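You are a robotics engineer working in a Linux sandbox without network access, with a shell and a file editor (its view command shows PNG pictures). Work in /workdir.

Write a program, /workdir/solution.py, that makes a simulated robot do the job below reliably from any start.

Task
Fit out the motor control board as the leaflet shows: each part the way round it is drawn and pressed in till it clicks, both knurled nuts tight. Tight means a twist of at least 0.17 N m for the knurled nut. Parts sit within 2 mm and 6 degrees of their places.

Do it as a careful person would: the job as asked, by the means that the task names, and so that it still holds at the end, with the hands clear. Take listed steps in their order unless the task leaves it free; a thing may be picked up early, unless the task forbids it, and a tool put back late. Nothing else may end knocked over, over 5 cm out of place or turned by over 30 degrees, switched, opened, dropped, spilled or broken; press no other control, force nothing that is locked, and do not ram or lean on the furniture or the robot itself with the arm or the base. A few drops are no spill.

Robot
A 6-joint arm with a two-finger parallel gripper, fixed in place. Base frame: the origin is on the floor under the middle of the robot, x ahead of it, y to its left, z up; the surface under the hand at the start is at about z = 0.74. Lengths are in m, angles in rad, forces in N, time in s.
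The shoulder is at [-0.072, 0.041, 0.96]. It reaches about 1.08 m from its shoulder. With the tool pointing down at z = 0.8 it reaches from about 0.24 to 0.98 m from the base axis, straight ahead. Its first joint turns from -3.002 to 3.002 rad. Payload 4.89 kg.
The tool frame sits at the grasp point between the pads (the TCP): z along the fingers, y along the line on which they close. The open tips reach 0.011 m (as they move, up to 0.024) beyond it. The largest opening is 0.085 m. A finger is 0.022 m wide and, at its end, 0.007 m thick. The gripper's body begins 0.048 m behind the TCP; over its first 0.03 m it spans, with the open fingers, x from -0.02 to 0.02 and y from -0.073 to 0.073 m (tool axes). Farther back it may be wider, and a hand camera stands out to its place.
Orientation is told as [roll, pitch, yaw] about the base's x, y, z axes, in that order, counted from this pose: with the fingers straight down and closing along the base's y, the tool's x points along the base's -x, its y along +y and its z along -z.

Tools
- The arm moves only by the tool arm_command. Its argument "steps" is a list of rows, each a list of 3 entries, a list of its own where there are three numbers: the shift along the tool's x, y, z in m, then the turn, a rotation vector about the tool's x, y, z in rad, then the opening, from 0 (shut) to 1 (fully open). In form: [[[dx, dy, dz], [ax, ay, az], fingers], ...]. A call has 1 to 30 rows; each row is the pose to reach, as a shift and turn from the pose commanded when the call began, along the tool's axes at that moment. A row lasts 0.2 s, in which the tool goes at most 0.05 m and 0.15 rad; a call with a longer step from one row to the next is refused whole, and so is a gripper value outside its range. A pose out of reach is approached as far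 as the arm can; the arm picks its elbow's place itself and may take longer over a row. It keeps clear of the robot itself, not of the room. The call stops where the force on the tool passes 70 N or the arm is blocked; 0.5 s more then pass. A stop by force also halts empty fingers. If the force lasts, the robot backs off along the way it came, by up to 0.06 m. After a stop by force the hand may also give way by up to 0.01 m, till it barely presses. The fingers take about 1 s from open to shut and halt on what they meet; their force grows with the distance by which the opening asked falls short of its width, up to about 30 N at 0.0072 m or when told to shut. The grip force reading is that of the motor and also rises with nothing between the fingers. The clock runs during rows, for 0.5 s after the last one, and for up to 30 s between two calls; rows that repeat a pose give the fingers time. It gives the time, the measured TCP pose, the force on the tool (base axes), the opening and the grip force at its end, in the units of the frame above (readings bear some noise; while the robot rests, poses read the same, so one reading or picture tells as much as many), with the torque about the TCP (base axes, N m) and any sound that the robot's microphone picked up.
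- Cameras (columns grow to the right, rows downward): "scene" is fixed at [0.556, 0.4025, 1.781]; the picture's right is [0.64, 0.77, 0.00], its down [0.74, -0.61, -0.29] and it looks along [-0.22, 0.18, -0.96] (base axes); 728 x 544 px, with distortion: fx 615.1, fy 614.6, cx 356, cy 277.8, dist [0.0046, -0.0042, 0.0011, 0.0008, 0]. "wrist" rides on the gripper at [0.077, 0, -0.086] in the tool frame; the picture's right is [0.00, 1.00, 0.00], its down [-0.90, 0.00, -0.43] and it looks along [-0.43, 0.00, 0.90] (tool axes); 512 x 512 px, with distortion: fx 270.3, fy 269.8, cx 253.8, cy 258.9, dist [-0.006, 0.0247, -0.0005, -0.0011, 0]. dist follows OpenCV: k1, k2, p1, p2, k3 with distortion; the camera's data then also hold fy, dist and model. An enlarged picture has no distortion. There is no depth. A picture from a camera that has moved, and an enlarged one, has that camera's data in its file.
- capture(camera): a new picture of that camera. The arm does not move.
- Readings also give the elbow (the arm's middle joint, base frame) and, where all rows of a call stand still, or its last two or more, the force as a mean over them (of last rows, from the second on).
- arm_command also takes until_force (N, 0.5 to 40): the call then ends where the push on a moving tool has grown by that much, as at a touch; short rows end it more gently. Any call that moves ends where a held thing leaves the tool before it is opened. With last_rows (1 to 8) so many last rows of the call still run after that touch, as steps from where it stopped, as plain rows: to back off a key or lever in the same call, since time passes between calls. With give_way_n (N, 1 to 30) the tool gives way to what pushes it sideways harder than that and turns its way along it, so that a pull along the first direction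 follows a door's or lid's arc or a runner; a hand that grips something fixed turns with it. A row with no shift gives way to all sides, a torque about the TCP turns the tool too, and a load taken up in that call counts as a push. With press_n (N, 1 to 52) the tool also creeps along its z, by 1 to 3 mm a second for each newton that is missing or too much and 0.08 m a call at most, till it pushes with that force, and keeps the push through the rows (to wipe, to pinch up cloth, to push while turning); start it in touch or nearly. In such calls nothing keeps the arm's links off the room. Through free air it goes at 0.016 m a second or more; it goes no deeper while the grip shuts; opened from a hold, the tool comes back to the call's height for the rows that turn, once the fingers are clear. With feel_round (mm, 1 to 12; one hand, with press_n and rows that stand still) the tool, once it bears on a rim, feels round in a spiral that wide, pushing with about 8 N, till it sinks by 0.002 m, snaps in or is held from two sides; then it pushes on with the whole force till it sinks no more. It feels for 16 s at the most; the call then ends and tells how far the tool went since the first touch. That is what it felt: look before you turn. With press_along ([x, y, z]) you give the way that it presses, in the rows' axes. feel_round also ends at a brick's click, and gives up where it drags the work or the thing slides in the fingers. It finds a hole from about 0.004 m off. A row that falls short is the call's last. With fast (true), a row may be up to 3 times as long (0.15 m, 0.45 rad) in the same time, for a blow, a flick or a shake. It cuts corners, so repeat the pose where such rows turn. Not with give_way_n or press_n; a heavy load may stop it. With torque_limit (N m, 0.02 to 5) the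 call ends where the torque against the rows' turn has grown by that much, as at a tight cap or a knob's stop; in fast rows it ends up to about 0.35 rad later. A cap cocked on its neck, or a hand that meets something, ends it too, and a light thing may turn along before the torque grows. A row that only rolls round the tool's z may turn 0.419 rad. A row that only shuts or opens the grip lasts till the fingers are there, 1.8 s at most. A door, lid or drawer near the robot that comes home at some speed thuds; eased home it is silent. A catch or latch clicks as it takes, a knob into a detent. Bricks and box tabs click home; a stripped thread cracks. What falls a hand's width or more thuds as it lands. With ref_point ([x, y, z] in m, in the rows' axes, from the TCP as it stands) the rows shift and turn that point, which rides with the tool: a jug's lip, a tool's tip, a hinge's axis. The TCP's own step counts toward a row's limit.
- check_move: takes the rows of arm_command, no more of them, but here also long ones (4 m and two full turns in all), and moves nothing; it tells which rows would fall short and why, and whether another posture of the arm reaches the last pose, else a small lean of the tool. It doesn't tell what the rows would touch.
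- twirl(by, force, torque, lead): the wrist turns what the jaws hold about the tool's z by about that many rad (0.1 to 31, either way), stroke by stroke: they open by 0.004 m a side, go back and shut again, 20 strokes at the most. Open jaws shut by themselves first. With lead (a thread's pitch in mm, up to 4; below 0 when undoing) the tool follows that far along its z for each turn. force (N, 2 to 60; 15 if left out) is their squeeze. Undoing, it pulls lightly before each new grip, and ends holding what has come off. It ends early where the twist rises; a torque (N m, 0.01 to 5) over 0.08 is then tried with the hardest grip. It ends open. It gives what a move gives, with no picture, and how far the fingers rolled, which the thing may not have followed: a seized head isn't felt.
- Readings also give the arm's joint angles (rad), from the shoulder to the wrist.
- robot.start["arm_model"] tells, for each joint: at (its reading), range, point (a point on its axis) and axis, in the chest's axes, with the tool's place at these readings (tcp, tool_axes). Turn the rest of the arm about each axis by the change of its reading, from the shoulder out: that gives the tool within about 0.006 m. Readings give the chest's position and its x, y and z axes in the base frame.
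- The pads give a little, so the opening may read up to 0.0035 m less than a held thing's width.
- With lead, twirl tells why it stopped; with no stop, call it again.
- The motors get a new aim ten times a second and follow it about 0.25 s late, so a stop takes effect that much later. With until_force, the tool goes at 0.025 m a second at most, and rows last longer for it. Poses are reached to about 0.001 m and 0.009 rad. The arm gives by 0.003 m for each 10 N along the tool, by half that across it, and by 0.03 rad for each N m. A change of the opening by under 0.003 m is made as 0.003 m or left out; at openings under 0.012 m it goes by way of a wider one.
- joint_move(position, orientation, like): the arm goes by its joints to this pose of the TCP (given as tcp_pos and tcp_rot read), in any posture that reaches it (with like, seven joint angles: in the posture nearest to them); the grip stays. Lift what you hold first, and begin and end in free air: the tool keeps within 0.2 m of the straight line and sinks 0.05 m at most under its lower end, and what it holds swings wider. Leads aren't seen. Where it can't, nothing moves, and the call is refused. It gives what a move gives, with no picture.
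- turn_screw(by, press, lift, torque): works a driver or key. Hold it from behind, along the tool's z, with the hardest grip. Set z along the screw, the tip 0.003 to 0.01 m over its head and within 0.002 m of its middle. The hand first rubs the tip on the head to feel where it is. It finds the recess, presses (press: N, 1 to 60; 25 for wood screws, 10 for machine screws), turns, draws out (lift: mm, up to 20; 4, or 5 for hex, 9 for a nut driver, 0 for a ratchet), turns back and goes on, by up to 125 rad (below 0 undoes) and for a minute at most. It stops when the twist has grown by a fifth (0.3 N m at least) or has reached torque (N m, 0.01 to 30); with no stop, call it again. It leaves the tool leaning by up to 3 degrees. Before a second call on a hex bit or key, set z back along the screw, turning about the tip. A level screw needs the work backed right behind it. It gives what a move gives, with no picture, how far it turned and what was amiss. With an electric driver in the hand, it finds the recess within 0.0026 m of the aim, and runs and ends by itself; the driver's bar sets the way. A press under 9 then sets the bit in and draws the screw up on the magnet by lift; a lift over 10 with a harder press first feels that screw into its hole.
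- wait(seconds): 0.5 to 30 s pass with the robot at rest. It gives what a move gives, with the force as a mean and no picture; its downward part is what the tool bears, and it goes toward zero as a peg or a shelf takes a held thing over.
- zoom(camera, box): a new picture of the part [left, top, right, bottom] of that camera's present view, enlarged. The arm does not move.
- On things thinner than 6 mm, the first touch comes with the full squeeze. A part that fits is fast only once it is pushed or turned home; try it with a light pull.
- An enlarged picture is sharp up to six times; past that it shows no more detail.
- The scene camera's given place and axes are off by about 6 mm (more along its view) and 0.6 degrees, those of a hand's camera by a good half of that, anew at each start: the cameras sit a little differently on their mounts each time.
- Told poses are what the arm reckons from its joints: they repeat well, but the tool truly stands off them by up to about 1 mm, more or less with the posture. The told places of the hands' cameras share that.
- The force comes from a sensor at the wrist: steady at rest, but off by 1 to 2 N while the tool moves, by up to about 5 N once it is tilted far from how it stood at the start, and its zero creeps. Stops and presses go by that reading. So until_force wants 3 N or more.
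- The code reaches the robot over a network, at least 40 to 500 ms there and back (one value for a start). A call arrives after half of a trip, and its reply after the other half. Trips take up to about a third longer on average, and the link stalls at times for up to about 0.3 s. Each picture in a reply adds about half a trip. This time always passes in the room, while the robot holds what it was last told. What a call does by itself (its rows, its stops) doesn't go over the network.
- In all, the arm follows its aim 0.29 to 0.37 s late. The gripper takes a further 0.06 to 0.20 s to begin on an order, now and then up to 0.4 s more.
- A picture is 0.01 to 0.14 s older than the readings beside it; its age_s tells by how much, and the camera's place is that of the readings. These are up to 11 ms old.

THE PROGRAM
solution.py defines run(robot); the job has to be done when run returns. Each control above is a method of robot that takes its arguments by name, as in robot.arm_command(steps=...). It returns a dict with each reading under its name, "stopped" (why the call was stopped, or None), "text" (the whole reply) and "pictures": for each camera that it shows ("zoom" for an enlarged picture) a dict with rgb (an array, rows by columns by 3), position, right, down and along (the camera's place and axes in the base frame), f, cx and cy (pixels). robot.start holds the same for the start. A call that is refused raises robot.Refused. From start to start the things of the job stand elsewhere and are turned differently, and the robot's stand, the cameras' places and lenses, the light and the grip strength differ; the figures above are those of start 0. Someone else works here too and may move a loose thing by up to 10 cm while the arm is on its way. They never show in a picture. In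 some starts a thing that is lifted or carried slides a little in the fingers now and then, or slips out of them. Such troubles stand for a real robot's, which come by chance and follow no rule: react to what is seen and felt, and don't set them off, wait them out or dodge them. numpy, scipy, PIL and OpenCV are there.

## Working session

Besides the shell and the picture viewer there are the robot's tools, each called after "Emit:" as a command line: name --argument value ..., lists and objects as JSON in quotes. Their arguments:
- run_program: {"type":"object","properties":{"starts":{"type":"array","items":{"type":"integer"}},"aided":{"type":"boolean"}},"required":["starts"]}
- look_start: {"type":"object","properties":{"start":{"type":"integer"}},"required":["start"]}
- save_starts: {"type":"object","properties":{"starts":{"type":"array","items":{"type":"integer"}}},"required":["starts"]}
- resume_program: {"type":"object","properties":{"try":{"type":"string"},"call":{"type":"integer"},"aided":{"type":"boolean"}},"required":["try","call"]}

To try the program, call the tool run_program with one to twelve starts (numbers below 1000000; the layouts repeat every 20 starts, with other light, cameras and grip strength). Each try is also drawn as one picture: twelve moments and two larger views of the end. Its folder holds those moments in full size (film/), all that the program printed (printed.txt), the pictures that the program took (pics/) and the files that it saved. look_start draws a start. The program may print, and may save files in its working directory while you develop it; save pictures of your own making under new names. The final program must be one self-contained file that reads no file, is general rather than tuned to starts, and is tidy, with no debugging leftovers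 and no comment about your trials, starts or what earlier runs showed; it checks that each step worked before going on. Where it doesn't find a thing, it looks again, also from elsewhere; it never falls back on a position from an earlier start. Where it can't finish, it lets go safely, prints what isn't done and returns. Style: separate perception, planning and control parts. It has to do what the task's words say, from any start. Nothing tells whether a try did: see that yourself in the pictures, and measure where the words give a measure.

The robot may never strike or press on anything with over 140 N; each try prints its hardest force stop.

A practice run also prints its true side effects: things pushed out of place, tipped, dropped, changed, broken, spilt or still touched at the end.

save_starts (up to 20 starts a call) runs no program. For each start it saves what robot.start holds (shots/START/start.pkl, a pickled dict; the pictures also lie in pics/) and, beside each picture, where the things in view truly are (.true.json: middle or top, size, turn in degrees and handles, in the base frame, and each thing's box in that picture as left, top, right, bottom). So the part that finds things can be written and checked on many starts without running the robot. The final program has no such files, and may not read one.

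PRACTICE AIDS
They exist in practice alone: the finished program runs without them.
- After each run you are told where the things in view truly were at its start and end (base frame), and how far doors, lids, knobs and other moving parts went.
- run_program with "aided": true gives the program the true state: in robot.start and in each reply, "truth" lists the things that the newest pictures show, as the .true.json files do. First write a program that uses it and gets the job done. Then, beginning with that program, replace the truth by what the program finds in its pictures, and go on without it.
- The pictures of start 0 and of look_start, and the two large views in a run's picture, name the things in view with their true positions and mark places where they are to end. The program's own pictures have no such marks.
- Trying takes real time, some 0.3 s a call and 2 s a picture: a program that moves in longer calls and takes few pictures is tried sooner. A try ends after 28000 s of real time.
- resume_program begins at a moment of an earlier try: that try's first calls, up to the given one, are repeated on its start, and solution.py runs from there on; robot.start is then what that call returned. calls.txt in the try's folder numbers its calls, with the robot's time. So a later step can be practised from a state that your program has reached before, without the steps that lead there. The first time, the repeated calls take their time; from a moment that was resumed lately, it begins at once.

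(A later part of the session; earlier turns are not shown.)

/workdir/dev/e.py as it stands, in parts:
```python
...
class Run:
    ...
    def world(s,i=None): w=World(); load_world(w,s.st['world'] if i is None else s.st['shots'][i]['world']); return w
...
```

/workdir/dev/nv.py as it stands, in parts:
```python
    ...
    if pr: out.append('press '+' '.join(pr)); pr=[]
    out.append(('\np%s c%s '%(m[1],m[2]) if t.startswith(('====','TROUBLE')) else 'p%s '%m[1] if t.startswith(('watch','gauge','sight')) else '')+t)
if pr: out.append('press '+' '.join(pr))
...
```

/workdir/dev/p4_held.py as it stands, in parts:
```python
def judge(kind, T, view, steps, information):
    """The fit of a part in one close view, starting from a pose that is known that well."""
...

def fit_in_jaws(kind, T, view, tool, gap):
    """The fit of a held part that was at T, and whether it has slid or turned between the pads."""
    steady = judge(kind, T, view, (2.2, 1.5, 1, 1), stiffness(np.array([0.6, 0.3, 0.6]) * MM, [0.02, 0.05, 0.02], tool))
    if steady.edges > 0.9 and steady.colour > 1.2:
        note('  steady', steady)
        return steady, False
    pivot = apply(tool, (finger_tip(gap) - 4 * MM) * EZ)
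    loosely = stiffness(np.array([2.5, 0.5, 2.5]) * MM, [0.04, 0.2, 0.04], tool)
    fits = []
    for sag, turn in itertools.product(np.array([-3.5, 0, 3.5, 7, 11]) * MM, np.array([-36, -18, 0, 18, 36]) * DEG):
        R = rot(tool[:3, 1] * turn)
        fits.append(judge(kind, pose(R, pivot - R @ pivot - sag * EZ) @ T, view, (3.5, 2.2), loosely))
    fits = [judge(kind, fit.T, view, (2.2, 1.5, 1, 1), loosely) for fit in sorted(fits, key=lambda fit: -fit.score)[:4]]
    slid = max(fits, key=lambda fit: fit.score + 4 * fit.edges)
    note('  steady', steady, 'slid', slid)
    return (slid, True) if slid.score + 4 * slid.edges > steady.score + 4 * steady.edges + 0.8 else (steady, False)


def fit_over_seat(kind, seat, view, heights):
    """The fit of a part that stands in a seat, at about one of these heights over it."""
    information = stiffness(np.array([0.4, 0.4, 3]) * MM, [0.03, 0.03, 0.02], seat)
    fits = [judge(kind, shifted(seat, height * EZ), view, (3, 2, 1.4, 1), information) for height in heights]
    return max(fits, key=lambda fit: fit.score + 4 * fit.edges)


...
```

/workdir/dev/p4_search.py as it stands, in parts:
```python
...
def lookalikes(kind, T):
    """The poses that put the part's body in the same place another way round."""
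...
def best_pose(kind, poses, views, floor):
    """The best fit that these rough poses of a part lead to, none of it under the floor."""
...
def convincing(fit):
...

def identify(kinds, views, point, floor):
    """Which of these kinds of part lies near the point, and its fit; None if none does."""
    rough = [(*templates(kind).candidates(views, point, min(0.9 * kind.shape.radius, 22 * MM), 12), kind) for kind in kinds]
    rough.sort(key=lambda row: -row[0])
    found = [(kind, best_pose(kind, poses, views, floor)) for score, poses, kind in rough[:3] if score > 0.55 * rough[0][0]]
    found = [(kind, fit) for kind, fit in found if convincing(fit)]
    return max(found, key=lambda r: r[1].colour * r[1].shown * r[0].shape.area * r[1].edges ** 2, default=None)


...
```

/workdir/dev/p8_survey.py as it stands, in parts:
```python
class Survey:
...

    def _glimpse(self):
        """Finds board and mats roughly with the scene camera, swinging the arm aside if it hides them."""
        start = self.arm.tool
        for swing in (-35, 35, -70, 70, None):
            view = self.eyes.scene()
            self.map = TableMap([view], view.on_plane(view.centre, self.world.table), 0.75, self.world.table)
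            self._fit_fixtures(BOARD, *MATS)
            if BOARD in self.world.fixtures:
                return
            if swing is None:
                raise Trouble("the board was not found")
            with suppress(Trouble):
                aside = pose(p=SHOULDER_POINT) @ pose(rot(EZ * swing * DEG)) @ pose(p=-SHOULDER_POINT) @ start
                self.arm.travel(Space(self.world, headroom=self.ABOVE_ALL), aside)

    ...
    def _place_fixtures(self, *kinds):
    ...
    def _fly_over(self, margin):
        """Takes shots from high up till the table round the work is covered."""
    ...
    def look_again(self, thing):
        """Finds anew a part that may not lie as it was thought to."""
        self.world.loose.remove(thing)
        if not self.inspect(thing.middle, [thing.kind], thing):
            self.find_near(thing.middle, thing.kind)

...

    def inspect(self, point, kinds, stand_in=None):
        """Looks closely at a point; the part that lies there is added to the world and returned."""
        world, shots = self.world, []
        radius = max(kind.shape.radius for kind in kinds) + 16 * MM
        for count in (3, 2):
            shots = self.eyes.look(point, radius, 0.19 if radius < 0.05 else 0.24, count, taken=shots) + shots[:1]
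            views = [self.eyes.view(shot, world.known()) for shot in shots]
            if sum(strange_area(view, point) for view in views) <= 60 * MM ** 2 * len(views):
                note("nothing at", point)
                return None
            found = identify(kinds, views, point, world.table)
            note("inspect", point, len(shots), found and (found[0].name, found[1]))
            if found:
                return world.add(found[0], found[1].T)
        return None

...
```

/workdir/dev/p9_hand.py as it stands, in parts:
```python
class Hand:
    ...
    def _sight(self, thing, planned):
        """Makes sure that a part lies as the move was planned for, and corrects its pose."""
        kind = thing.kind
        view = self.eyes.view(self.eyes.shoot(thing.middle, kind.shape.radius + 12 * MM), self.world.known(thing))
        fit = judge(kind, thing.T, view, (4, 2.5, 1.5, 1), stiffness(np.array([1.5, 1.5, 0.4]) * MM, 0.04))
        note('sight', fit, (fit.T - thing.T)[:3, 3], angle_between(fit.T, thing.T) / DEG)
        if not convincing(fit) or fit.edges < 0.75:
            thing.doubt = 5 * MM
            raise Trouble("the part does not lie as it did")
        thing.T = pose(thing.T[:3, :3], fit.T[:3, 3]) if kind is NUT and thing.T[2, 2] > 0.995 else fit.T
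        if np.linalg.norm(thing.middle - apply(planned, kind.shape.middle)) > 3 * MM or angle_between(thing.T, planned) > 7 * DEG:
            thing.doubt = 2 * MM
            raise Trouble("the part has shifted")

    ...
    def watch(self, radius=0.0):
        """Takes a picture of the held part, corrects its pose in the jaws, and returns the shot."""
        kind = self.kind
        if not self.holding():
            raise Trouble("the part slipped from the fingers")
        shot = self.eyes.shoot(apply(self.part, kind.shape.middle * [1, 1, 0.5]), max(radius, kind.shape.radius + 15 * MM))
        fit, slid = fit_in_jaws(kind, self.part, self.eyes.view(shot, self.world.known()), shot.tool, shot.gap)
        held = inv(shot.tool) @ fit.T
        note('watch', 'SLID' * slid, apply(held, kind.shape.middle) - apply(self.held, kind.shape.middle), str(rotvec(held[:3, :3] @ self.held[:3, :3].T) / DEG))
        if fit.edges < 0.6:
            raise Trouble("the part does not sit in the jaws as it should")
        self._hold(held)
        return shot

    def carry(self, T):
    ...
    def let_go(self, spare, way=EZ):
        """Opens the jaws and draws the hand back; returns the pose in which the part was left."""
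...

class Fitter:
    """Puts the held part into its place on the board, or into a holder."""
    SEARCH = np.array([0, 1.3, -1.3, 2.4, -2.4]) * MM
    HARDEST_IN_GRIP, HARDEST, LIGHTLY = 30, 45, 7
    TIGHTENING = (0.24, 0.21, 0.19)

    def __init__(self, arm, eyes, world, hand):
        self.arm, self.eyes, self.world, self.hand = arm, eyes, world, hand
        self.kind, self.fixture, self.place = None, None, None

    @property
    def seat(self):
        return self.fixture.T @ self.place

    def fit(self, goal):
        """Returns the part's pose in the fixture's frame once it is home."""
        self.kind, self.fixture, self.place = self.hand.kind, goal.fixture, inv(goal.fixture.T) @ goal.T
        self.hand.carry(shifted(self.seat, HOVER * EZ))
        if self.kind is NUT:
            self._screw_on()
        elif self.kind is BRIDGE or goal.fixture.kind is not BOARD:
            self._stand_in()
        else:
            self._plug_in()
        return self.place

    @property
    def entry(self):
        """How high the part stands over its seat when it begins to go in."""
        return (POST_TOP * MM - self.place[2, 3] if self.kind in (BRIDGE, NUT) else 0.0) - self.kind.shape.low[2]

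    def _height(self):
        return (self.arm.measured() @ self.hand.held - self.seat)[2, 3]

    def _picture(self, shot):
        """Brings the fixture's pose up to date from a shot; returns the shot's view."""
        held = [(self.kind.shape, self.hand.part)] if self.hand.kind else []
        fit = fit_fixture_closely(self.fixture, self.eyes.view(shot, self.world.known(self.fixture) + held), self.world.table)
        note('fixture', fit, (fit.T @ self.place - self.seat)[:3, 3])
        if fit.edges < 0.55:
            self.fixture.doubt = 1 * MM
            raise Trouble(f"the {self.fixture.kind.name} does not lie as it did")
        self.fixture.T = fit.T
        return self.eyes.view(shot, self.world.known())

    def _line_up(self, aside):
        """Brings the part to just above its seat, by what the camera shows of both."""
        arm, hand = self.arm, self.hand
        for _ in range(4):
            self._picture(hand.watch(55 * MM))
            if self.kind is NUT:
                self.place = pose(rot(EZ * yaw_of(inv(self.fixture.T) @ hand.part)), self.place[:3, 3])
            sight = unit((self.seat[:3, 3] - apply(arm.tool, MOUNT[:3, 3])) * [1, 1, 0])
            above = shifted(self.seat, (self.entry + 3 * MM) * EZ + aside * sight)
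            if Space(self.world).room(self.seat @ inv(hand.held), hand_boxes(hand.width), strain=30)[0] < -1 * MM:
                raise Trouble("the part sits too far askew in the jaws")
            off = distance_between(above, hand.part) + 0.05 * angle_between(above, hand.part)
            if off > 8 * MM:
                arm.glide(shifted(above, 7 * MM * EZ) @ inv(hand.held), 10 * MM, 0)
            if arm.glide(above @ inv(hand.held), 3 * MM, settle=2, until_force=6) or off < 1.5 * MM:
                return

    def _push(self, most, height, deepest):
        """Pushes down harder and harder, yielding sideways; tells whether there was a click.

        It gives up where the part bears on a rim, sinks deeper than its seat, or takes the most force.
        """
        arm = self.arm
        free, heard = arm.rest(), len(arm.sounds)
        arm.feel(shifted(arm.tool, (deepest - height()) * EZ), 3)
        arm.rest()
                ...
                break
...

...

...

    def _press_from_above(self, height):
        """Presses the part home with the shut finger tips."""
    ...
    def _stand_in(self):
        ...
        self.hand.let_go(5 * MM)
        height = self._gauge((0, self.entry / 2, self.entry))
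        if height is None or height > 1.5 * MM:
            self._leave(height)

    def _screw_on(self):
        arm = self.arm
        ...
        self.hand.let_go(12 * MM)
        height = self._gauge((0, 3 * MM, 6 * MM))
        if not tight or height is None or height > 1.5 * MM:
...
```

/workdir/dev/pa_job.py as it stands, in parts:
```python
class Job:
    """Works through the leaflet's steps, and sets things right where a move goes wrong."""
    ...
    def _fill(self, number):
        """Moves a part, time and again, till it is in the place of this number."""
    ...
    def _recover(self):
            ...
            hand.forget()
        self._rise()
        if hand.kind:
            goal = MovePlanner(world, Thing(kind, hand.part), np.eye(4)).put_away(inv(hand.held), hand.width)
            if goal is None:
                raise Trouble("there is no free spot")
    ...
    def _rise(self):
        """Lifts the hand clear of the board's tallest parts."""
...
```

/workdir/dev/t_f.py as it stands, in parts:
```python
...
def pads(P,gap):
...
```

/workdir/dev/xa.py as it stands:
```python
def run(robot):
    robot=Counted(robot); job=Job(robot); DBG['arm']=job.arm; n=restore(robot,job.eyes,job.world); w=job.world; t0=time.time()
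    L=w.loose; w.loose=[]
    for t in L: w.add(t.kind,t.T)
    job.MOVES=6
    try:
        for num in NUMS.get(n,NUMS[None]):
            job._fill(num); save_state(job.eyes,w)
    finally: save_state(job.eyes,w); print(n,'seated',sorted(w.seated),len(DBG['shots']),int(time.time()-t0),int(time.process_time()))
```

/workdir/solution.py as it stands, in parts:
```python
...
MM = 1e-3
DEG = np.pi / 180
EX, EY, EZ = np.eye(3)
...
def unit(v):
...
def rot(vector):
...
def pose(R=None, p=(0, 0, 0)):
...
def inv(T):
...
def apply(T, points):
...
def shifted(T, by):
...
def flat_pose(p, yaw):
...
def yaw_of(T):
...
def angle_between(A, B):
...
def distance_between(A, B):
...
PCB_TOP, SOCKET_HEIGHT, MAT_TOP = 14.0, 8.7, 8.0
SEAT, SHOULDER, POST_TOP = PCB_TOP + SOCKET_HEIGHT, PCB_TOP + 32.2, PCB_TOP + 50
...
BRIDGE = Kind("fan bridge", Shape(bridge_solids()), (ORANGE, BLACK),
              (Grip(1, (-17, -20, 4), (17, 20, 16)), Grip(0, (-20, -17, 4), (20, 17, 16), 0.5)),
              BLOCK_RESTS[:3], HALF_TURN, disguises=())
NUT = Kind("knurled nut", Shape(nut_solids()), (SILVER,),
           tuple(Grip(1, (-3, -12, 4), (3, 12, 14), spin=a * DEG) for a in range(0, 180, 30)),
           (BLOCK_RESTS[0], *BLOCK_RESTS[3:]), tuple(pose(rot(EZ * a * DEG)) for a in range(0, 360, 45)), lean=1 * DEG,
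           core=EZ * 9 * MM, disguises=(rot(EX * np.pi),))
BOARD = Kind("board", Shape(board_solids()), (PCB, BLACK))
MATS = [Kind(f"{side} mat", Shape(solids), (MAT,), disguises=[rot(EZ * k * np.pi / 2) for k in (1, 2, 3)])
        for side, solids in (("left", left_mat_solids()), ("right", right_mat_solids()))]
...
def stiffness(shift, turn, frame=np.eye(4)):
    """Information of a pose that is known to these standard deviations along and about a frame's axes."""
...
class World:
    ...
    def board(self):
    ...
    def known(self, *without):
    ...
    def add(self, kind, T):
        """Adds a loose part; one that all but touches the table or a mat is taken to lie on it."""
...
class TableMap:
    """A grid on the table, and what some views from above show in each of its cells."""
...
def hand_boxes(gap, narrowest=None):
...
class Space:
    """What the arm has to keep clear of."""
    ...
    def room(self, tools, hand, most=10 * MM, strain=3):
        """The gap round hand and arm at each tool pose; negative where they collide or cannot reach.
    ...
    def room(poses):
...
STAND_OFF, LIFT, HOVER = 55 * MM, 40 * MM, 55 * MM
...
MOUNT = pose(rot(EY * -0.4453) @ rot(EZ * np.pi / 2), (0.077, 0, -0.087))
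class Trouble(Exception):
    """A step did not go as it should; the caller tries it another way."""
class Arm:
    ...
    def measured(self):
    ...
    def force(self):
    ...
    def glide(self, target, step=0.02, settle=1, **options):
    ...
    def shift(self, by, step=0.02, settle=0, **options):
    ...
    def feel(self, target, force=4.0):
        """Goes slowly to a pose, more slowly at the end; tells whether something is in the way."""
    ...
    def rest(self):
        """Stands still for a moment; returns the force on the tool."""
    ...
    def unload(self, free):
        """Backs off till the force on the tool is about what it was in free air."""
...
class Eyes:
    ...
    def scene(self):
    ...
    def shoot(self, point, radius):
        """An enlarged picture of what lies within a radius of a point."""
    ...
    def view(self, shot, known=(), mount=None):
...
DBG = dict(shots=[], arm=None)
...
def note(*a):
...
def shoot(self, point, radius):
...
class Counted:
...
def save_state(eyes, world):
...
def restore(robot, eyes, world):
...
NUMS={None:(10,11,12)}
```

```bash
cd /workdir/dev; python3 - <<'E'
def sub(f,a,b,n=1):
    s=open(f).read(); assert s.count(a)>=1,(f,a); open(f,'w').write(s.replace(a,b) if n==0 else s.replace(a,b,n))
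f='p4_held.py'
sub(f,'[0.02, 0.05, 0.02], tool))\n    if steady.edges > 0.9 and steady.colour > 1.2:','[0.02, 0.03, 0.02], tool))\n    if steady.edges > 0.9 and steady.colour > 0.8:')
sub(f,'''    return (slid, True) if slid.score + 4 * slid.edges > steady.score + 4 * steady.edges + 0.8 else (steady, False)''','''    return slid if merit(slid) > merit(steady) + 0.8 else steady''')
sub(f,'return steady, False','return steady')
sub(f,'and whether it has slid or turned between the pads.','and may have slid or turned between the pads.')
sub(f,'key=lambda fit: fit.score + 4 * fit.edges','key=merit',0)
sub(f,'def fit_in_jaws','''def merit(fit):
    return fit.score + 4 * fit.edges


def fit_lying(kind, T, view):
    """The fit of a part that should lie at T; None if it is not seen there, or is seen another way round."""
    information = stiffness(np.array([1.5, 1.5, 0.4]) * MM, [0.008, 0.008, 0.04])
    fit = judge(kind, T, view, (4, 2.5, 1.5, 1), information)
    others = [judge(kind, other, view, (2.5, 1.5, 1), information) for other in lookalikes(kind, fit.T)[:7]]
    note('sight', fit, (fit.T - T)[:3, 3], angle_between(fit.T, T) / DEG, max([merit(o) for o in others], default=0) - merit(fit))
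    return fit if convincing(fit) and fit.edges > 0.75 and all(merit(other) < merit(fit) + 0.3 for other in others) else None


def fit_in_jaws''')
sub(f,'''    """The fit of a part that stands in a seat, at about one of these heights over it."""''','''    """The fit of a part that stands in a seat, at about one of these heights over it; None if it is not seen there."""''')
sub(f,'''    return max(fits, key=merit)


def fit_fixture_closely(fixture, view, table):
    """The fit of the board or a mat in a close view."""
    T = flat_pose([*fixture.T[:2, 3], table], yaw_of(fixture.T))
    prior = T, stiffness(np.array([1.5, 1.5, 0.5]) * MM, [0.002, 0.002, 0.005])
''','''    note('  gauge', *[(fit, (inv(seat) @ fit.T)[:3, 3]) for fit in sorted(fits, key=merit)[-1:]])
    fits = [fit for fit in fits if convincing(fit) and fit.edges > 0.7 and angle_between(fit.T, seat) < 8 * DEG
            and np.all(np.abs((inv(seat) @ fit.T)[:3, 3] - max(heights) / 2 * EZ) < [2 * MM, 2 * MM, max(heights) / 2 + 2.5 * MM])]
    return max(fits, key=merit, default=None)


def fit_fixture_closely(fixture, view, height):
    """The fit in a close view of the board or a holder, which lies level at this height."""
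    T = flat_pose([*fixture.T[:2, 3], height], yaw_of(fixture.T))
    prior = T, stiffness(np.array([1.5, 1.5, 0.5]) * MM, [0.002, 0.002, 0.005])
''')
f='p9_hand.py'
sub(f,'''        fit = judge(kind, thing.T, view, (4, 2.5, 1.5, 1), stiffness(np.array([1.5, 1.5, 0.4]) * MM, 0.04))
        note('sight', fit, (fit.T - thing.T)[:3, 3], angle_between(fit.T, thing.T) / DEG)
        if not convincing(fit) or fit.edges < 0.75:
''','''        fit = fit_lying(kind, thing.T, view)
        if fit is None:
''')
sub(f,'fit, slid = fit_in_jaws','fit = fit_in_jaws')
sub(f,"note('watch', 'SLID' * slid, ","note('watch', ")
s=open(f).read(); i=s.index('class Fitter:')
open(f,'w').write(s[:i]+'''class Fitter:
    """Puts the held part into its place on the board, or into a holder."""
    SEARCH = np.array([0, 1.3, -1.3, 2.4, -2.4]) * MM
    HARDEST_IN_GRIP, HARDEST, LIGHTLY = 30, 45, 7
    TIGHTENING = (0.24, 0.21, 0.19)

    def __init__(self, arm, eyes, world, hand):
        self.arm, self.eyes, self.world, self.hand = arm, eyes, world, hand
        self.kind, self.fixture, self.place, self.level = None, None, None, 0.0

    @property
    def seat(self):
        return self.fixture.T @ self.place

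    @property
    def entry(self):
        """How high the part stands over its seat when it begins to go in."""
        return (POST_TOP * MM - self.place[2, 3] if self.kind in (BRIDGE, NUT) else 0.0) - self.kind.shape.low[2]

    def fit(self, goal):
        """Returns the part's pose in the fixture's frame once it is home."""
        self.kind, self.fixture, self.place = self.hand.kind, goal.fixture, inv(goal.fixture.T) @ goal.T
        on_board = self.fixture is self.world.board
        self.level = self.world.table + (0 if on_board else MAT_TOP + SOCKET_HEIGHT) * MM
        self.hand.carry(shifted(self.seat, HOVER * EZ))
        if self.kind is NUT:
            self._screw_on()
        elif self.kind is BRIDGE or not on_board:
            self._stand_in()
        else:
            self._plug_in()
        return self.place

    def _height(self):
        return (self.arm.measured() @ self.hand.held - self.seat)[2, 3]

    def _locate(self, shot):
        """Brings the fixture's pose up to date from a shot; tells whether it was seen."""
        held = [(self.kind.shape, self.hand.part)] if self.hand.kind else []
        fit = fit_fixture_closely(self.fixture, self.eyes.view(shot, self.world.known(self.fixture) + held), self.level)
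        note('fixture', fit, (fit.T @ self.place - self.seat)[:3, 3])
        if fit.edges > 0.55:
            self.fixture.T = fit.T
        return fit.edges > 0.55

    def _aim(self):
        """The part's pose in its seat; where the hand has no room for that, tipped a little as a socket allows."""
        hand = self.hand
        axis, tip = self.arm.tool[:3, 1], apply(self.seat, self.kind.shape.low[2] * EZ)
        for degrees in (0, 2, -2, 4, -4, 6, -6):
            T = pose(p=tip) @ pose(rot(axis * degrees * DEG)) @ pose(p=-tip) @ self.seat
            if Space(self.world).room(T @ inv(hand.held), hand_boxes(hand.width), strain=30)[0] > -0.5 * MM:
                return T
        raise Trouble("the part sits too far askew in the jaws")

    def _line_up(self, aside):
        """Brings the part to just above its seat, by what the camera shows of both."""
        arm, hand = self.arm, self.hand
        for tries in range(4):
            if not self._locate(hand.watch(55 * MM)) and not tries and not aside:
                self.world.board.doubt = 1 * MM
                raise Trouble(f"the {self.fixture.kind.name} does not lie as it did")
            if self.kind is NUT:
                self.place = pose(rot(EZ * yaw_of(inv(self.fixture.T) @ hand.part)), self.place[:3, 3])
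            sight = unit((self.seat[:3, 3] - apply(arm.tool, MOUNT[:3, 3])) * [1, 1, 0])
            above = shifted(self._aim(), (self.entry + 3 * MM) * EZ + aside * sight)
            off = distance_between(above, hand.part) + 0.05 * angle_between(above, hand.part)
            if off > 8 * MM:
                arm.glide(shifted(above, 7 * MM * EZ) @ inv(hand.held), 10 * MM, 0)
            if arm.glide(above @ inv(hand.held), 3 * MM, settle=2, until_force=6) or off < 1.5 * MM:
                return

    def _push(self, most, height, deepest):
        """Pushes down harder and harder, yielding sideways; tells whether there was a click.

        It gives up where the part bears on a rim, sinks deeper than its seat, or takes the most force.
        """
        arm = self.arm
        free, heard = arm.rest(), len(arm.sounds)
        arm.feel(shifted(arm.tool, (deepest - height()) * EZ), 3)
        arm.rest()
        first = height()
        for _ in range(40):
            push = arm.force - free
            note('  press', height() * 1e3, str(push), arm.sounds[-1])
            on_rim = first > self.entry - 1 * MM and push[2] > 11 and first - height() < 0.6 * MM and self.hand.kind
            if "snap" in "".join(arm.sounds[heard:]) or on_rim or push[2] > most or height() < deepest + 0.5 * MM:
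                break
            arm.shift(push * [0.35, 0.35, 0] * arm.GIVE - 1.3 * MM * EZ, settle=2)
        arm.unload(free)
        return "snap" in "".join(arm.sounds[heard:])

    def _gauge(self, highest):
        """How high the camera shows the part over its seat; None if it is not seen there."""
        shot = self.eyes.shoot(apply(self.seat, self.kind.shape.middle), max(45 * MM, self.kind.shape.radius + 15 * MM))
        if self.fixture is self.world.board:
            self._locate(shot)
        fit = fit_over_seat(self.kind, self.seat, self.eyes.view(shot, self.world.known()), (0, highest / 2, highest))
        return fit and (fit.T - self.seat)[2, 3]

    def _back_out(self):
        self.arm.shift((self.entry + 4 * MM - min(self._height(), 0)) * EZ, 3 * MM, settle=1)

    def _leave(self, height):
        """Gives up on a part that has been let go over its seat, so that it is looked for and taken anew."""
        self.world.add(self.kind, shifted(self.seat, (height or 0) * EZ)).doubt = 2 * MM
        raise Trouble(f"the {self.kind.name} is not home")

    def _plug_in(self):
        for aside in self.SEARCH:
            self._line_up(aside)
            clicked = self._push(self.HARDEST_IN_GRIP, self._height, -2.5 * MM)
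            height = 0.0 if clicked else self._gauge(self.entry) if self._height() < self.entry - 1.5 * MM else None
            if height is not None and height < self.entry - 1.5 * MM:
                break
            self._back_out()
        else:
            raise Trouble("the socket was not found")
        self.hand.let_go(5 * MM)
        height = self._gauge(self.entry)
        for _ in range(2):
            if height is not None and (height > 1.2 * MM or not clicked):
                with suppress(Trouble):
                    clicked = self._press_from_above(height) or clicked
                height = self._gauge(self.entry)
        if not clicked or (height or 0) > 1.6 * MM:
            self._leave(height)

'''+s[s.index('    def _press_from_above'):].replace('self._gauge((0, self.entry / 2, self.entry))','self._gauge(self.entry)').replace('self._gauge((0, 3 * MM, 6 * MM))','self._gauge(6 * MM)'))
sub(f,'''        if height is None or height > 1.5 * MM:
            self._leave(height)

    def _screw_on''','''        if height is None or height > 1.8 * MM:
            self._leave(height)

    def _screw_on''')
# hunch
f='p4_search.py'
sub(f,'def identify(kinds, views, point, floor):\n    """Which of these kinds of part lies near the point, and its fit; None if none does."""','def identify(kinds, views, point, floor, hunches=()):\n    """Which of these kinds of part lies near the point, and its fit; None if none does. Hunches are poses to try as well."""')
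sub(f,'''    found = [(kind, best_pose(kind, poses, views, floor)) for score, poses, kind in rough[:3] if score > 0.55 * rough[0][0]]''','''    found = [(kind, best_pose(kind, [*poses, *hunches], views, floor)) for score, poses, kind in rough[:3]
             if score >= min(0.55 * rough[0][0], rough[0][0])]''')
f='p8_survey.py'
sub(f,'self.inspect(thing.middle, [thing.kind], thing)','self.inspect(thing.middle, [thing.kind], [thing.T])')
sub(f,'def inspect(self, point, kinds, stand_in=None):','def inspect(self, point, kinds, hunches=()):')
sub(f,'identify(kinds, views, point, world.table)','identify(kinds, views, point, world.table, hunches)')
sub(f,'''    def _glimpse(self):''','''    def find_fixtures_again(self):
        self.world.board.doubt, self.shots = 0.0, []
        self._fly_over(0.17)
        self._place_fixtures(BOARD, *MATS)

    def _glimpse(self):''')
f='pa_job.py'
sub(f,'''        self._rise()
        if hand.kind:''','''        self._rise()
        if world.board.doubt:
            self.survey.find_fixtures_again()
        if hand.kind:''')
open('xa.py','w').write('''def run(robot):
    robot=Counted(robot); job=Job(robot); DBG['arm']=job.arm; n=restore(robot,job.eyes,job.world); w=job.world; t0=time.time()
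    L=w.loose; w.loose=[]
    for t in L: w.add(t.kind,t.T)
    job.survey.map=TableMap([job.eyes.scene()],w.board.T[:3,3],0.72,w.table); job.MOVES=8
    try:
        for num in NUMS.get(n,NUMS[None]):
            job._fill(num); save_state(job.eyes,w)
    finally: save_state(job.eyes,w); print(n,'seated',sorted(w.seated),len(DBG['shots']),int(time.time()-t0),int(time.process_time()))
''')
sub('nv.py',"t.startswith(('watch','gauge','sight'))","t.startswith(('watch','gauge','sight'))")
E
./mk.sh $(cat base.txt) dbg st xa; echo "NUMS={None:(0,1,2,3,4,5,6,7,8,9)}" >> ../solution.py; python3 -m pyflakes ../solution.py 2>/dev/null | head
```

```text
(no output)
```

Emit:
run_program --starts '[1,4,7,10]'

```text
start 1: the program ran to its end; ended at 1345 s after 736 calls; force stops 1, the hardest at 70 N; side effects: none; picture: runs/017_start1/film.png
truly, at the start (base frame, m): control board chassis middle [0.638, 0.335, 0.771], turned -90.0 degrees; fan bridge middle [0.577, 0.022, 0.756], turned -25.0 degrees; motor driver middle [0.503, 0.659, 0.751], turned -104.0 degrees; terminal block middle [0.547, 0.519, 0.754], turned -101.0 degrees; motor driver middle [0.579, 0.702, 0.754], turned -10.0 degrees; terminal block middle [0.69, 0.556, 0.754], turned -84.0 degrees; motor driver middle [0.61, 0.467, 0.756], turned -66.0 degrees; terminal block middle [0.65, 0.634, 0.754], turned 7.0 degrees; motor driver middle [0.547, 0.591, 0.756], turned -151.0 degrees; terminal block middle [0.44, 0.441, 0.746], turned 54.0 degrees; flat fuse middle [0.617, -0.108, 0.742], turned -97.0 degrees; flat fuse middle [0.529, 0.345, 0.742], turned -101.0 degrees; flat fuse middle [0.836, 0.072, 0.742], turned 127.0 degrees; relay middle [0.51, 0.192, 0.753],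 turned -29.0 degrees; processor card middle [0.716, 0.626, 0.761], turned -90.0 degrees; radio card middle [0.715, 0.525, 0.768], turned -90.0 degrees
truly, at the end (base frame, m): control board chassis middle [0.638, 0.335, 0.771], turned -90.0 degrees; fan bridge middle [0.577, 0.022, 0.756], turned -25.0 degrees; motor driver middle [0.644, 0.307, 0.767], turned -90.0 degrees; terminal block middle [0.682, 0.339, 0.769], turned -90.0 degrees; motor driver middle [0.644, 0.403, 0.767], turned -90.0 degrees; terminal block middle [0.682, 0.403, 0.769], turned -90.0 degrees; motor driver middle [0.644, 0.339, 0.767], turned -90.0 degrees; terminal block middle [0.682, 0.371, 0.769], turned -90.0 degrees; motor driver middle [0.644, 0.371, 0.767], turned -90.0 degrees; terminal block middle [0.682, 0.307, 0.769], turned -90.0 degrees; flat fuse middle [0.617, -0.108, 0.742], turned -97.0 degrees; flat fuse middle [0.529, 0.345, 0.742], turned -101.0 degrees; flat fuse middle [0.836, 0.072, 0.742], turned 127.0 degrees; relay middle [0.51, 0.192, 0.753], turned -29.0 degrees; processor card middle [0.6, 0.391, 0.767], turned -90.0 degrees; radio card middle [0.599, 0.327, 0.774], turned -90.0 degrees
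1 seated [0, 1, 2, 3, 4, 5, 6, 7, 8, 9] 128 2351 45

start 4: the program ran to its end; ended at 1472 s after 916 calls; force stops 0; side effects: none; picture: runs/017_start4/film.png
truly, at the start (base frame, m): control board chassis middle [0.749, 0.274, 0.771], turned 4.0 degrees; fan bridge middle [0.834, -0.085, 0.755], turned -150.0 degrees; motor driver middle [0.647, 0.635, 0.751], turned -30.0 degrees; terminal block middle [0.619, 0.394, 0.746], turned -124.0 degrees; motor driver middle [0.635, 0.561, 0.751], turned -66.0 degrees; terminal block middle [0.783, 0.583, 0.754], turned 145.0 degrees; motor driver middle [0.704, 0.376, 0.748], turned 83.0 degrees; terminal block middle [0.832, 0.544, 0.754], turned -32.0 degrees; motor driver middle [0.706, 0.519, 0.756], turned 109.0 degrees; terminal block middle [0.83, 0.431, 0.754], turned 7.0 degrees; flat fuse middle [0.653, 0.075, 0.742], turned 68.0 degrees; flat fuse middle [0.683, 0.121, 0.746], turned -91.0 degrees; flat fuse middle [0.718, -0.056, 0.75], turned 75.0 degrees; relay middle [0.861, 0.107, 0.761], turned 54.0 degrees; processor card middle [0.866, 0.576, 0.761], turned -90.0 degrees; radio card middle [0.865, 0.475, 0.768], turned -90.0 degrees
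truly, at the end (base frame, m): control board chassis middle [0.749, 0.274, 0.771], turned 4.0 degrees; fan bridge middle [0.834, -0.085, 0.755], turned -150.0 degrees; motor driver middle [0.745, 0.279, 0.767], turned 4.0 degrees; terminal block middle [0.678, 0.313, 0.769], turned 4.0 degrees; motor driver middle [0.777, 0.282, 0.767], turned 4.0 degrees; terminal block middle [0.774, 0.32, 0.769], turned 4.0 degrees; motor driver middle [0.681, 0.275, 0.767], turned 4.0 degrees; terminal block middle [0.742, 0.317, 0.769], turned 4.0 degrees; motor driver middle [0.713, 0.277, 0.767], turned 4.0 degrees; terminal block middle [0.71, 0.315, 0.769], turned 5.0 degrees; flat fuse middle [0.683, 0.121, 0.746], turned -91.0 degrees; relay middle [0.861, 0.107, 0.761], turned 54.0 degrees; processor card middle [0.696, 0.232, 0.767], turned 4.0 degrees; radio card middle [0.76, 0.235, 0.775], turned 5.0 degrees; knurled nut middle [0.758, 0.003, 0.755], turned 19.0 degrees; knurled nut middle [0.918, 0.009, 0.749], turned -52.0 degrees
4 seated [0, 1, 2, 3, 4, 5, 6, 7, 8, 9] 168 2445 64

start 7: the program ran to its end; ended at 1375 s after 796 calls; force stops 0; side effects: none; picture: runs/017_start7/film.png
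truly, at the start (base frame, m): control board chassis middle [0.798, -0.018, 0.771], turned -89.0 degrees; fan bridge middle [0.813, -0.464, 0.752], turned 31.0 degrees; motor driver middle [0.626, 0.303, 0.751], turned -132.0 degrees; terminal block middle [0.802, 0.314, 0.762], turned -90.0 degrees; motor driver middle [0.71, 0.359, 0.751], turned 56.0 degrees; terminal block middle [0.751, 0.238, 0.754], turned 89.0 degrees; motor driver middle [0.769, 0.333, 0.756], turned 124.0 degrees; terminal block middle [0.782, 0.258, 0.754], turned 80.0 degrees; motor driver middle [0.619, 0.096, 0.751], turned -146.0 degrees; terminal block middle [0.621, 0.162, 0.746], turned 42.0 degrees; flat fuse middle [0.933, -0.377, 0.742], turned 91.0 degrees; flat fuse middle [0.702, -0.191, 0.75], turned -32.0 degrees; flat fuse middle [0.688, -0.321, 0.75], turned 31.0 degrees; relay middle [0.639, -0.196, 0.753], turned 48.0 degrees; processor card middle [0.85, 0.312, 0.756], turned 96.0 degrees; radio card middle [0.865, 0.175, 0.768], turned -90.0 degrees
truly, at the end (base frame, m): control board chassis middle [0.798, -0.018, 0.771], turned -89.0 degrees; fan bridge middle [0.813, -0.464, 0.752], turned 31.0 degrees; motor driver middle [0.804, 0.018, 0.767], turned -89.0 degrees; terminal block middle [0.841, 0.05, 0.769], turned -89.0 degrees; motor driver middle [0.804, -0.046, 0.767], turned -89.0 degrees; terminal block middle [0.842, -0.014, 0.769], turned -89.0 degrees; motor driver middle [0.803, 0.05, 0.767], turned -89.0 degrees; terminal block middle [0.842, -0.046, 0.769], turned -89.0 degrees; motor driver middle [0.804, -0.014, 0.767], turned -89.0 degrees; terminal block middle [0.842, 0.018, 0.769], turned -89.0 degrees; flat fuse middle [0.933, -0.377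, 0.742], turned 91.0 degrees; flat fuse middle [0.702, -0.191, 0.75], turned -32.0 degrees; flat fuse middle [0.688, -0.321, 0.75], turned 31.0 degrees; relay middle [0.639, -0.196, 0.753], turned 48.0 degrees; processor card middle [0.759, 0.038, 0.766], turned -89.0 degrees; radio card middle [0.759, -0.027, 0.775], turned -89.0 degrees
7 seated [0, 1, 2, 3, 4, 5, 6, 7, 8, 9] 157 2311 66

start 10: the program ran to its end; ended at 1721 s after 1011 calls; force stops 0; side effects: none; picture: runs/017_start10/film.png
truly, at the start (base frame, m): control board chassis middle [0.315, 0.688, 0.771], turned 0.0 degrees; fan bridge middle [0.722, 0.775, 0.756], turned 22.0 degrees; motor driver middle [0.012, 0.629, 0.756], turned -119.0 degrees; terminal block middle [0.161, 0.591, 0.754], turned 41.0 degrees; motor driver middle [0.033, 0.547, 0.751], turned -43.0 degrees; terminal block middle [0.056, 0.688, 0.754], turned -165.0 degrees; motor driver middle [0.14, 0.534, 0.751], turned -23.0 degrees; terminal block middle [0.091, 0.731, 0.754], turned -147.0 degrees; motor driver middle [0.136, 0.67, 0.756], turned 159.0 degrees; terminal block middle [0.46, 0.546, 0.746], turned 156.0 degrees; flat fuse middle [0.607, 0.614, 0.75], turned 173.0 degrees; flat fuse middle [0.41, 0.571, 0.742], turned -162.0 degrees; flat fuse middle [0.512, 0.798, 0.75], turned -11.0 degrees; relay middle [0.356, 0.579, 0.753], turned -50.0 degrees; processor card middle [-0.015, 0.744, 0.756], turned -10.0 degrees; radio card middle [0.125, 0.765, 0.768], turned 0.0 degrees
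truly, at the end (base frame, m): control board chassis middle [0.315, 0.688, 0.771], turned 0.0 degrees; fan bridge middle [0.722, 0.775, 0.756], turned 22.0 degrees; motor driver middle [0.279, 0.694, 0.767], turned 0.0 degrees; terminal block middle [0.247, 0.732, 0.769], turned 0.0 degrees; motor driver middle [0.311, 0.694, 0.767], turned 0.0 degrees; terminal block middle [0.311, 0.732, 0.769], turned 0.0 degrees; motor driver middle [0.343, 0.694, 0.767], turned 0.0 degrees; terminal block middle [0.343, 0.732, 0.769], turned 0.0 degrees; motor driver middle [0.247, 0.694, 0.767], turned 0.0 degrees; terminal block middle [0.279, 0.732, 0.769], turned 0.0 degrees; flat fuse middle [0.607, 0.614, 0.75], turned 173.0 degrees; flat fuse middle [0.41, 0.571, 0.742], turned -162.0 degrees; flat fuse middle [0.512, 0.798, 0.75], turned -11.0 degrees; relay middle [0.356, 0.579, 0.753], turned -50.0 degrees; processor card middle [0.259, 0.65, 0.768], turned 0.0 degrees; radio card middle [0.324, 0.649, 0.774], turned 0.0 degrees
10 seated [0, 1, 2, 3, 4, 5, 6, 7, 8, 9] 216 2709 81
```

```bash
cd /workdir/dev; for s in 1 4 7 10; do echo "== $s"; python3 nv.py 017_start$s | grep -n TROUBLE | cut -c1-200; done; grep -n -i "70 N\|force on the tool pass\|stopped" ../runs/017_start1/texts.txt | grep -v "until_force\|push on" | cut -c1-400 | head
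```

```text
== 1
20:p100 c548 TROUBLE the socket was not found | down True 0.08 [0.1 0.1 0.4] | inspect [478. 395.7 757.8] 3 radio card (c2.81 e0.83 t95) | 
24:p117 c657 TROUBLE the part does not lie as it did | inspect [715.7 625.8 762.2] 3 processor card (c1.05 e0.70 t0) | 
== 4
14:p71 c408 TROUBLE the part does not lie as it did | nothing at [829.8 431.2 755. ] | inspect [872. 441.3 755.4] 3 terminal block (c2.81 e0.96 t90) | 
26:p129 c685 TROUBLE the part does not lie as it did | inspect [866.2 575.4 762.9] 3 processor card (c1.40 e0.73 t0) | 
28:p133 c695 TROUBLE the part does not lie as it did | inspect [866.3 575.3 763.3] 3 processor card (c1.47 e0.75 t0) | 
30:p137 c705 TROUBLE the part does not lie as it did | inspect [866.3 575.2 763.3] 3 processor card (c1.43 e0.72 t0) | 
33:p158 c837 TROUBLE the socket was not found | down True 3.14 [0.2 0. 0. ] | inspect [558.2 237.5 751.4] 3 processor card (c1.84 e0.80 t0) | 
== 7
4:p5 c24 TROUBLE the part does not lie as it did | inspect [638.1 -19.1 747.5] 3 motor driver (c2.56 e0.95 t98) | 
9:p23 c106 TROUBLE the part does not lie as it did | inspect [638.1 -19.1 747.5] 3 motor driver (c2.53 e0.95 t98) | 
13:p38 c170 TROUBLE the part does not lie as it did | inspect [618.6 96.2 751.4] 3 motor driver (c2.18 e0.86 t180) | 
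19:p60 c268 TROUBLE the part does not lie as it did | inspect [638.1 -19.1 747.5] 3 motor driver (c2.55 e0.95 t98) | 
30:p110 c506 TROUBLE the part has shifted | inspect [862.9 171.3 768.8] 3 radio card (c1.43 e0.84 t0) | 
33:p121 c548 TROUBLE the part has shifted | inspect [848.5 308.2 757.4] 3 processor card (c2.18 e0.92 t104) | 
36:p129 c577 TROUBLE the part does not lie as it did | inspect [638.1 -19.1 748.5] 3 processor card (c2.14 e0.95 t104) | 
39:p147 c727 TROUBLE the processor card is not home | inspect [759.1 37.3 771.5] 3 processor card (c1.44 e0.78 t7) | 
== 10
5:p9 c43 TROUBLE the part has shifted | inspect [317.8 525. 751.4] 3 motor driver (c2.14 e0.93 t0) | 
7:p15 c60 TROUBLE the part slipped from the fingers | inspect [310.7 542.4 754.9] 3 motor driver (c2.12 e0.93 t0) | 
14:p45 c197 TROUBLE the part does not lie as it did | inspect [316. 527. 748.6] 3 motor driver (c2.53 e0.95 t98) | 
22:p80 c352 TROUBLE the part slipped from the fingers | inspect [245.2 718.8 754.9] 3 terminal block (c1.61 e0.96 t52) | 
27:p103 c452 TROUBLE the part slipped from the fingers | inspect [298.2 516.1 754.9] 3 terminal block (c2.71 e0.95 t90) | 
33:p129 c571 TROUBLE the part slipped from the fingers | inspect [125.7 758.9 754.9] 3 radio card (c2.22 e0.82 t17) | 
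35:p146 c671 TROUBLE the socket was not found | down True 2.17 [-0.2 0.4 0.5] | inspect [315.2 527.1 757.9] 3 radio card (c2.78 e0.81 t95) | 
37:p157 c712 TROUBLE the radio card is not home | inspect [125.6 763.5 769.5] 3 radio card (c1.74 e0.82 t0) | 
39:p173 c818 TROUBLE the socket was not found | down True 1.11 [0. 0.1 0.8] | inspect [315.2 527.1 759.1] 3 radio card (c2.76 e0.84 t95) | 
42:p185 c868 TROUBLE the part has shifted | inspect [124.7 767.7 768.2] 3 radio card (c2.27 e0.84 t0) | 
44:p190 c881 TROUBLE the part does not lie as it did | inspect [124.7 767.9 768.9] 3 radio card (c1.75 e0.81 t0) | 
604:732 arm_command {} rows 3 | clock: 1339.0 / tcp_pos: [0.6002, 0.3906, 0.8019] / tcp_rot: [0.014, -0.011, -0.005] / contact_force: [-1.2, -3.3, 4.8] / mean force: [-0.88, 0.8, 45.4] / wrist_torque: [0.1, 0.16, 0.0] / finger_gap: 0.0 / grasp_force: 24.4 / joint angles: [0.421, 0.641, 0.0, 1.649, 2.306, 1.562, 0.426] / elbow: [0.289, 0.11, 1.3011] / joints allow a turn about the tool's z of: [2.6
605:733 arm_command {} rows 3 | clock: 1340.5 / tcp_pos: [0.5997, 0.3903, 0.8173] / tcp_rot: [0.015, -0.014, -0.005] / contact_force: [0.7, -1.1, -1.3] / mean force: [0.41, -1.23, -0.95] / wrist_torque: [0.14, 0.07, -0.01] / finger_gap: 0.0 / grasp_force: 24.7 / joint angles: [0.421, 0.616, 0.0, 1.646, 2.279, 1.562, 0.426] / elbow: [0.281, 0.1071, 1.307] / joints allow a turn about the tool's z of
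606:734 arm_command {} rows 5 | clock: 1342.4 / tcp_pos: [0.5998, 0.3906, 0.8574] / tcp_rot: [0.015, -0.014, -0.005] / contact_force: [0.4, -1.0, -1.1] / wrist_torque: [0.13, 0.04, -0.01] / finger_gap: 0.0 / grasp_force: 24.9 / joint angles: [0.421, 0.559, 0.0, 1.616, 2.194, 1.562, 0.426] / elbow: [0.263, 0.0981, 1.32] / joints allow a turn about the tool's z of: [2.618, -3.491] / chest position: 
607:735 arm_command {} rows 3 | clock: 1344.5 / tcp_pos: [0.5998, 0.3906, 0.8575] / tcp_rot: [0.016, -0.012, -0.005] / contact_force: [0.3, -1.0, -1.2] / mean force: [0.46, -1.08, -1.16] / wrist_torque: [0.13, 0.02, -0.01] / finger_gap: 0.0401 / grasp_force: 0.0 / joint angles: [0.421, 0.559, 0.0, 1.616, 2.194, 1.562, 0.426] / elbow: [0.263, 0.0981, 1.32] / joints allow a turn about the tool's z o
```

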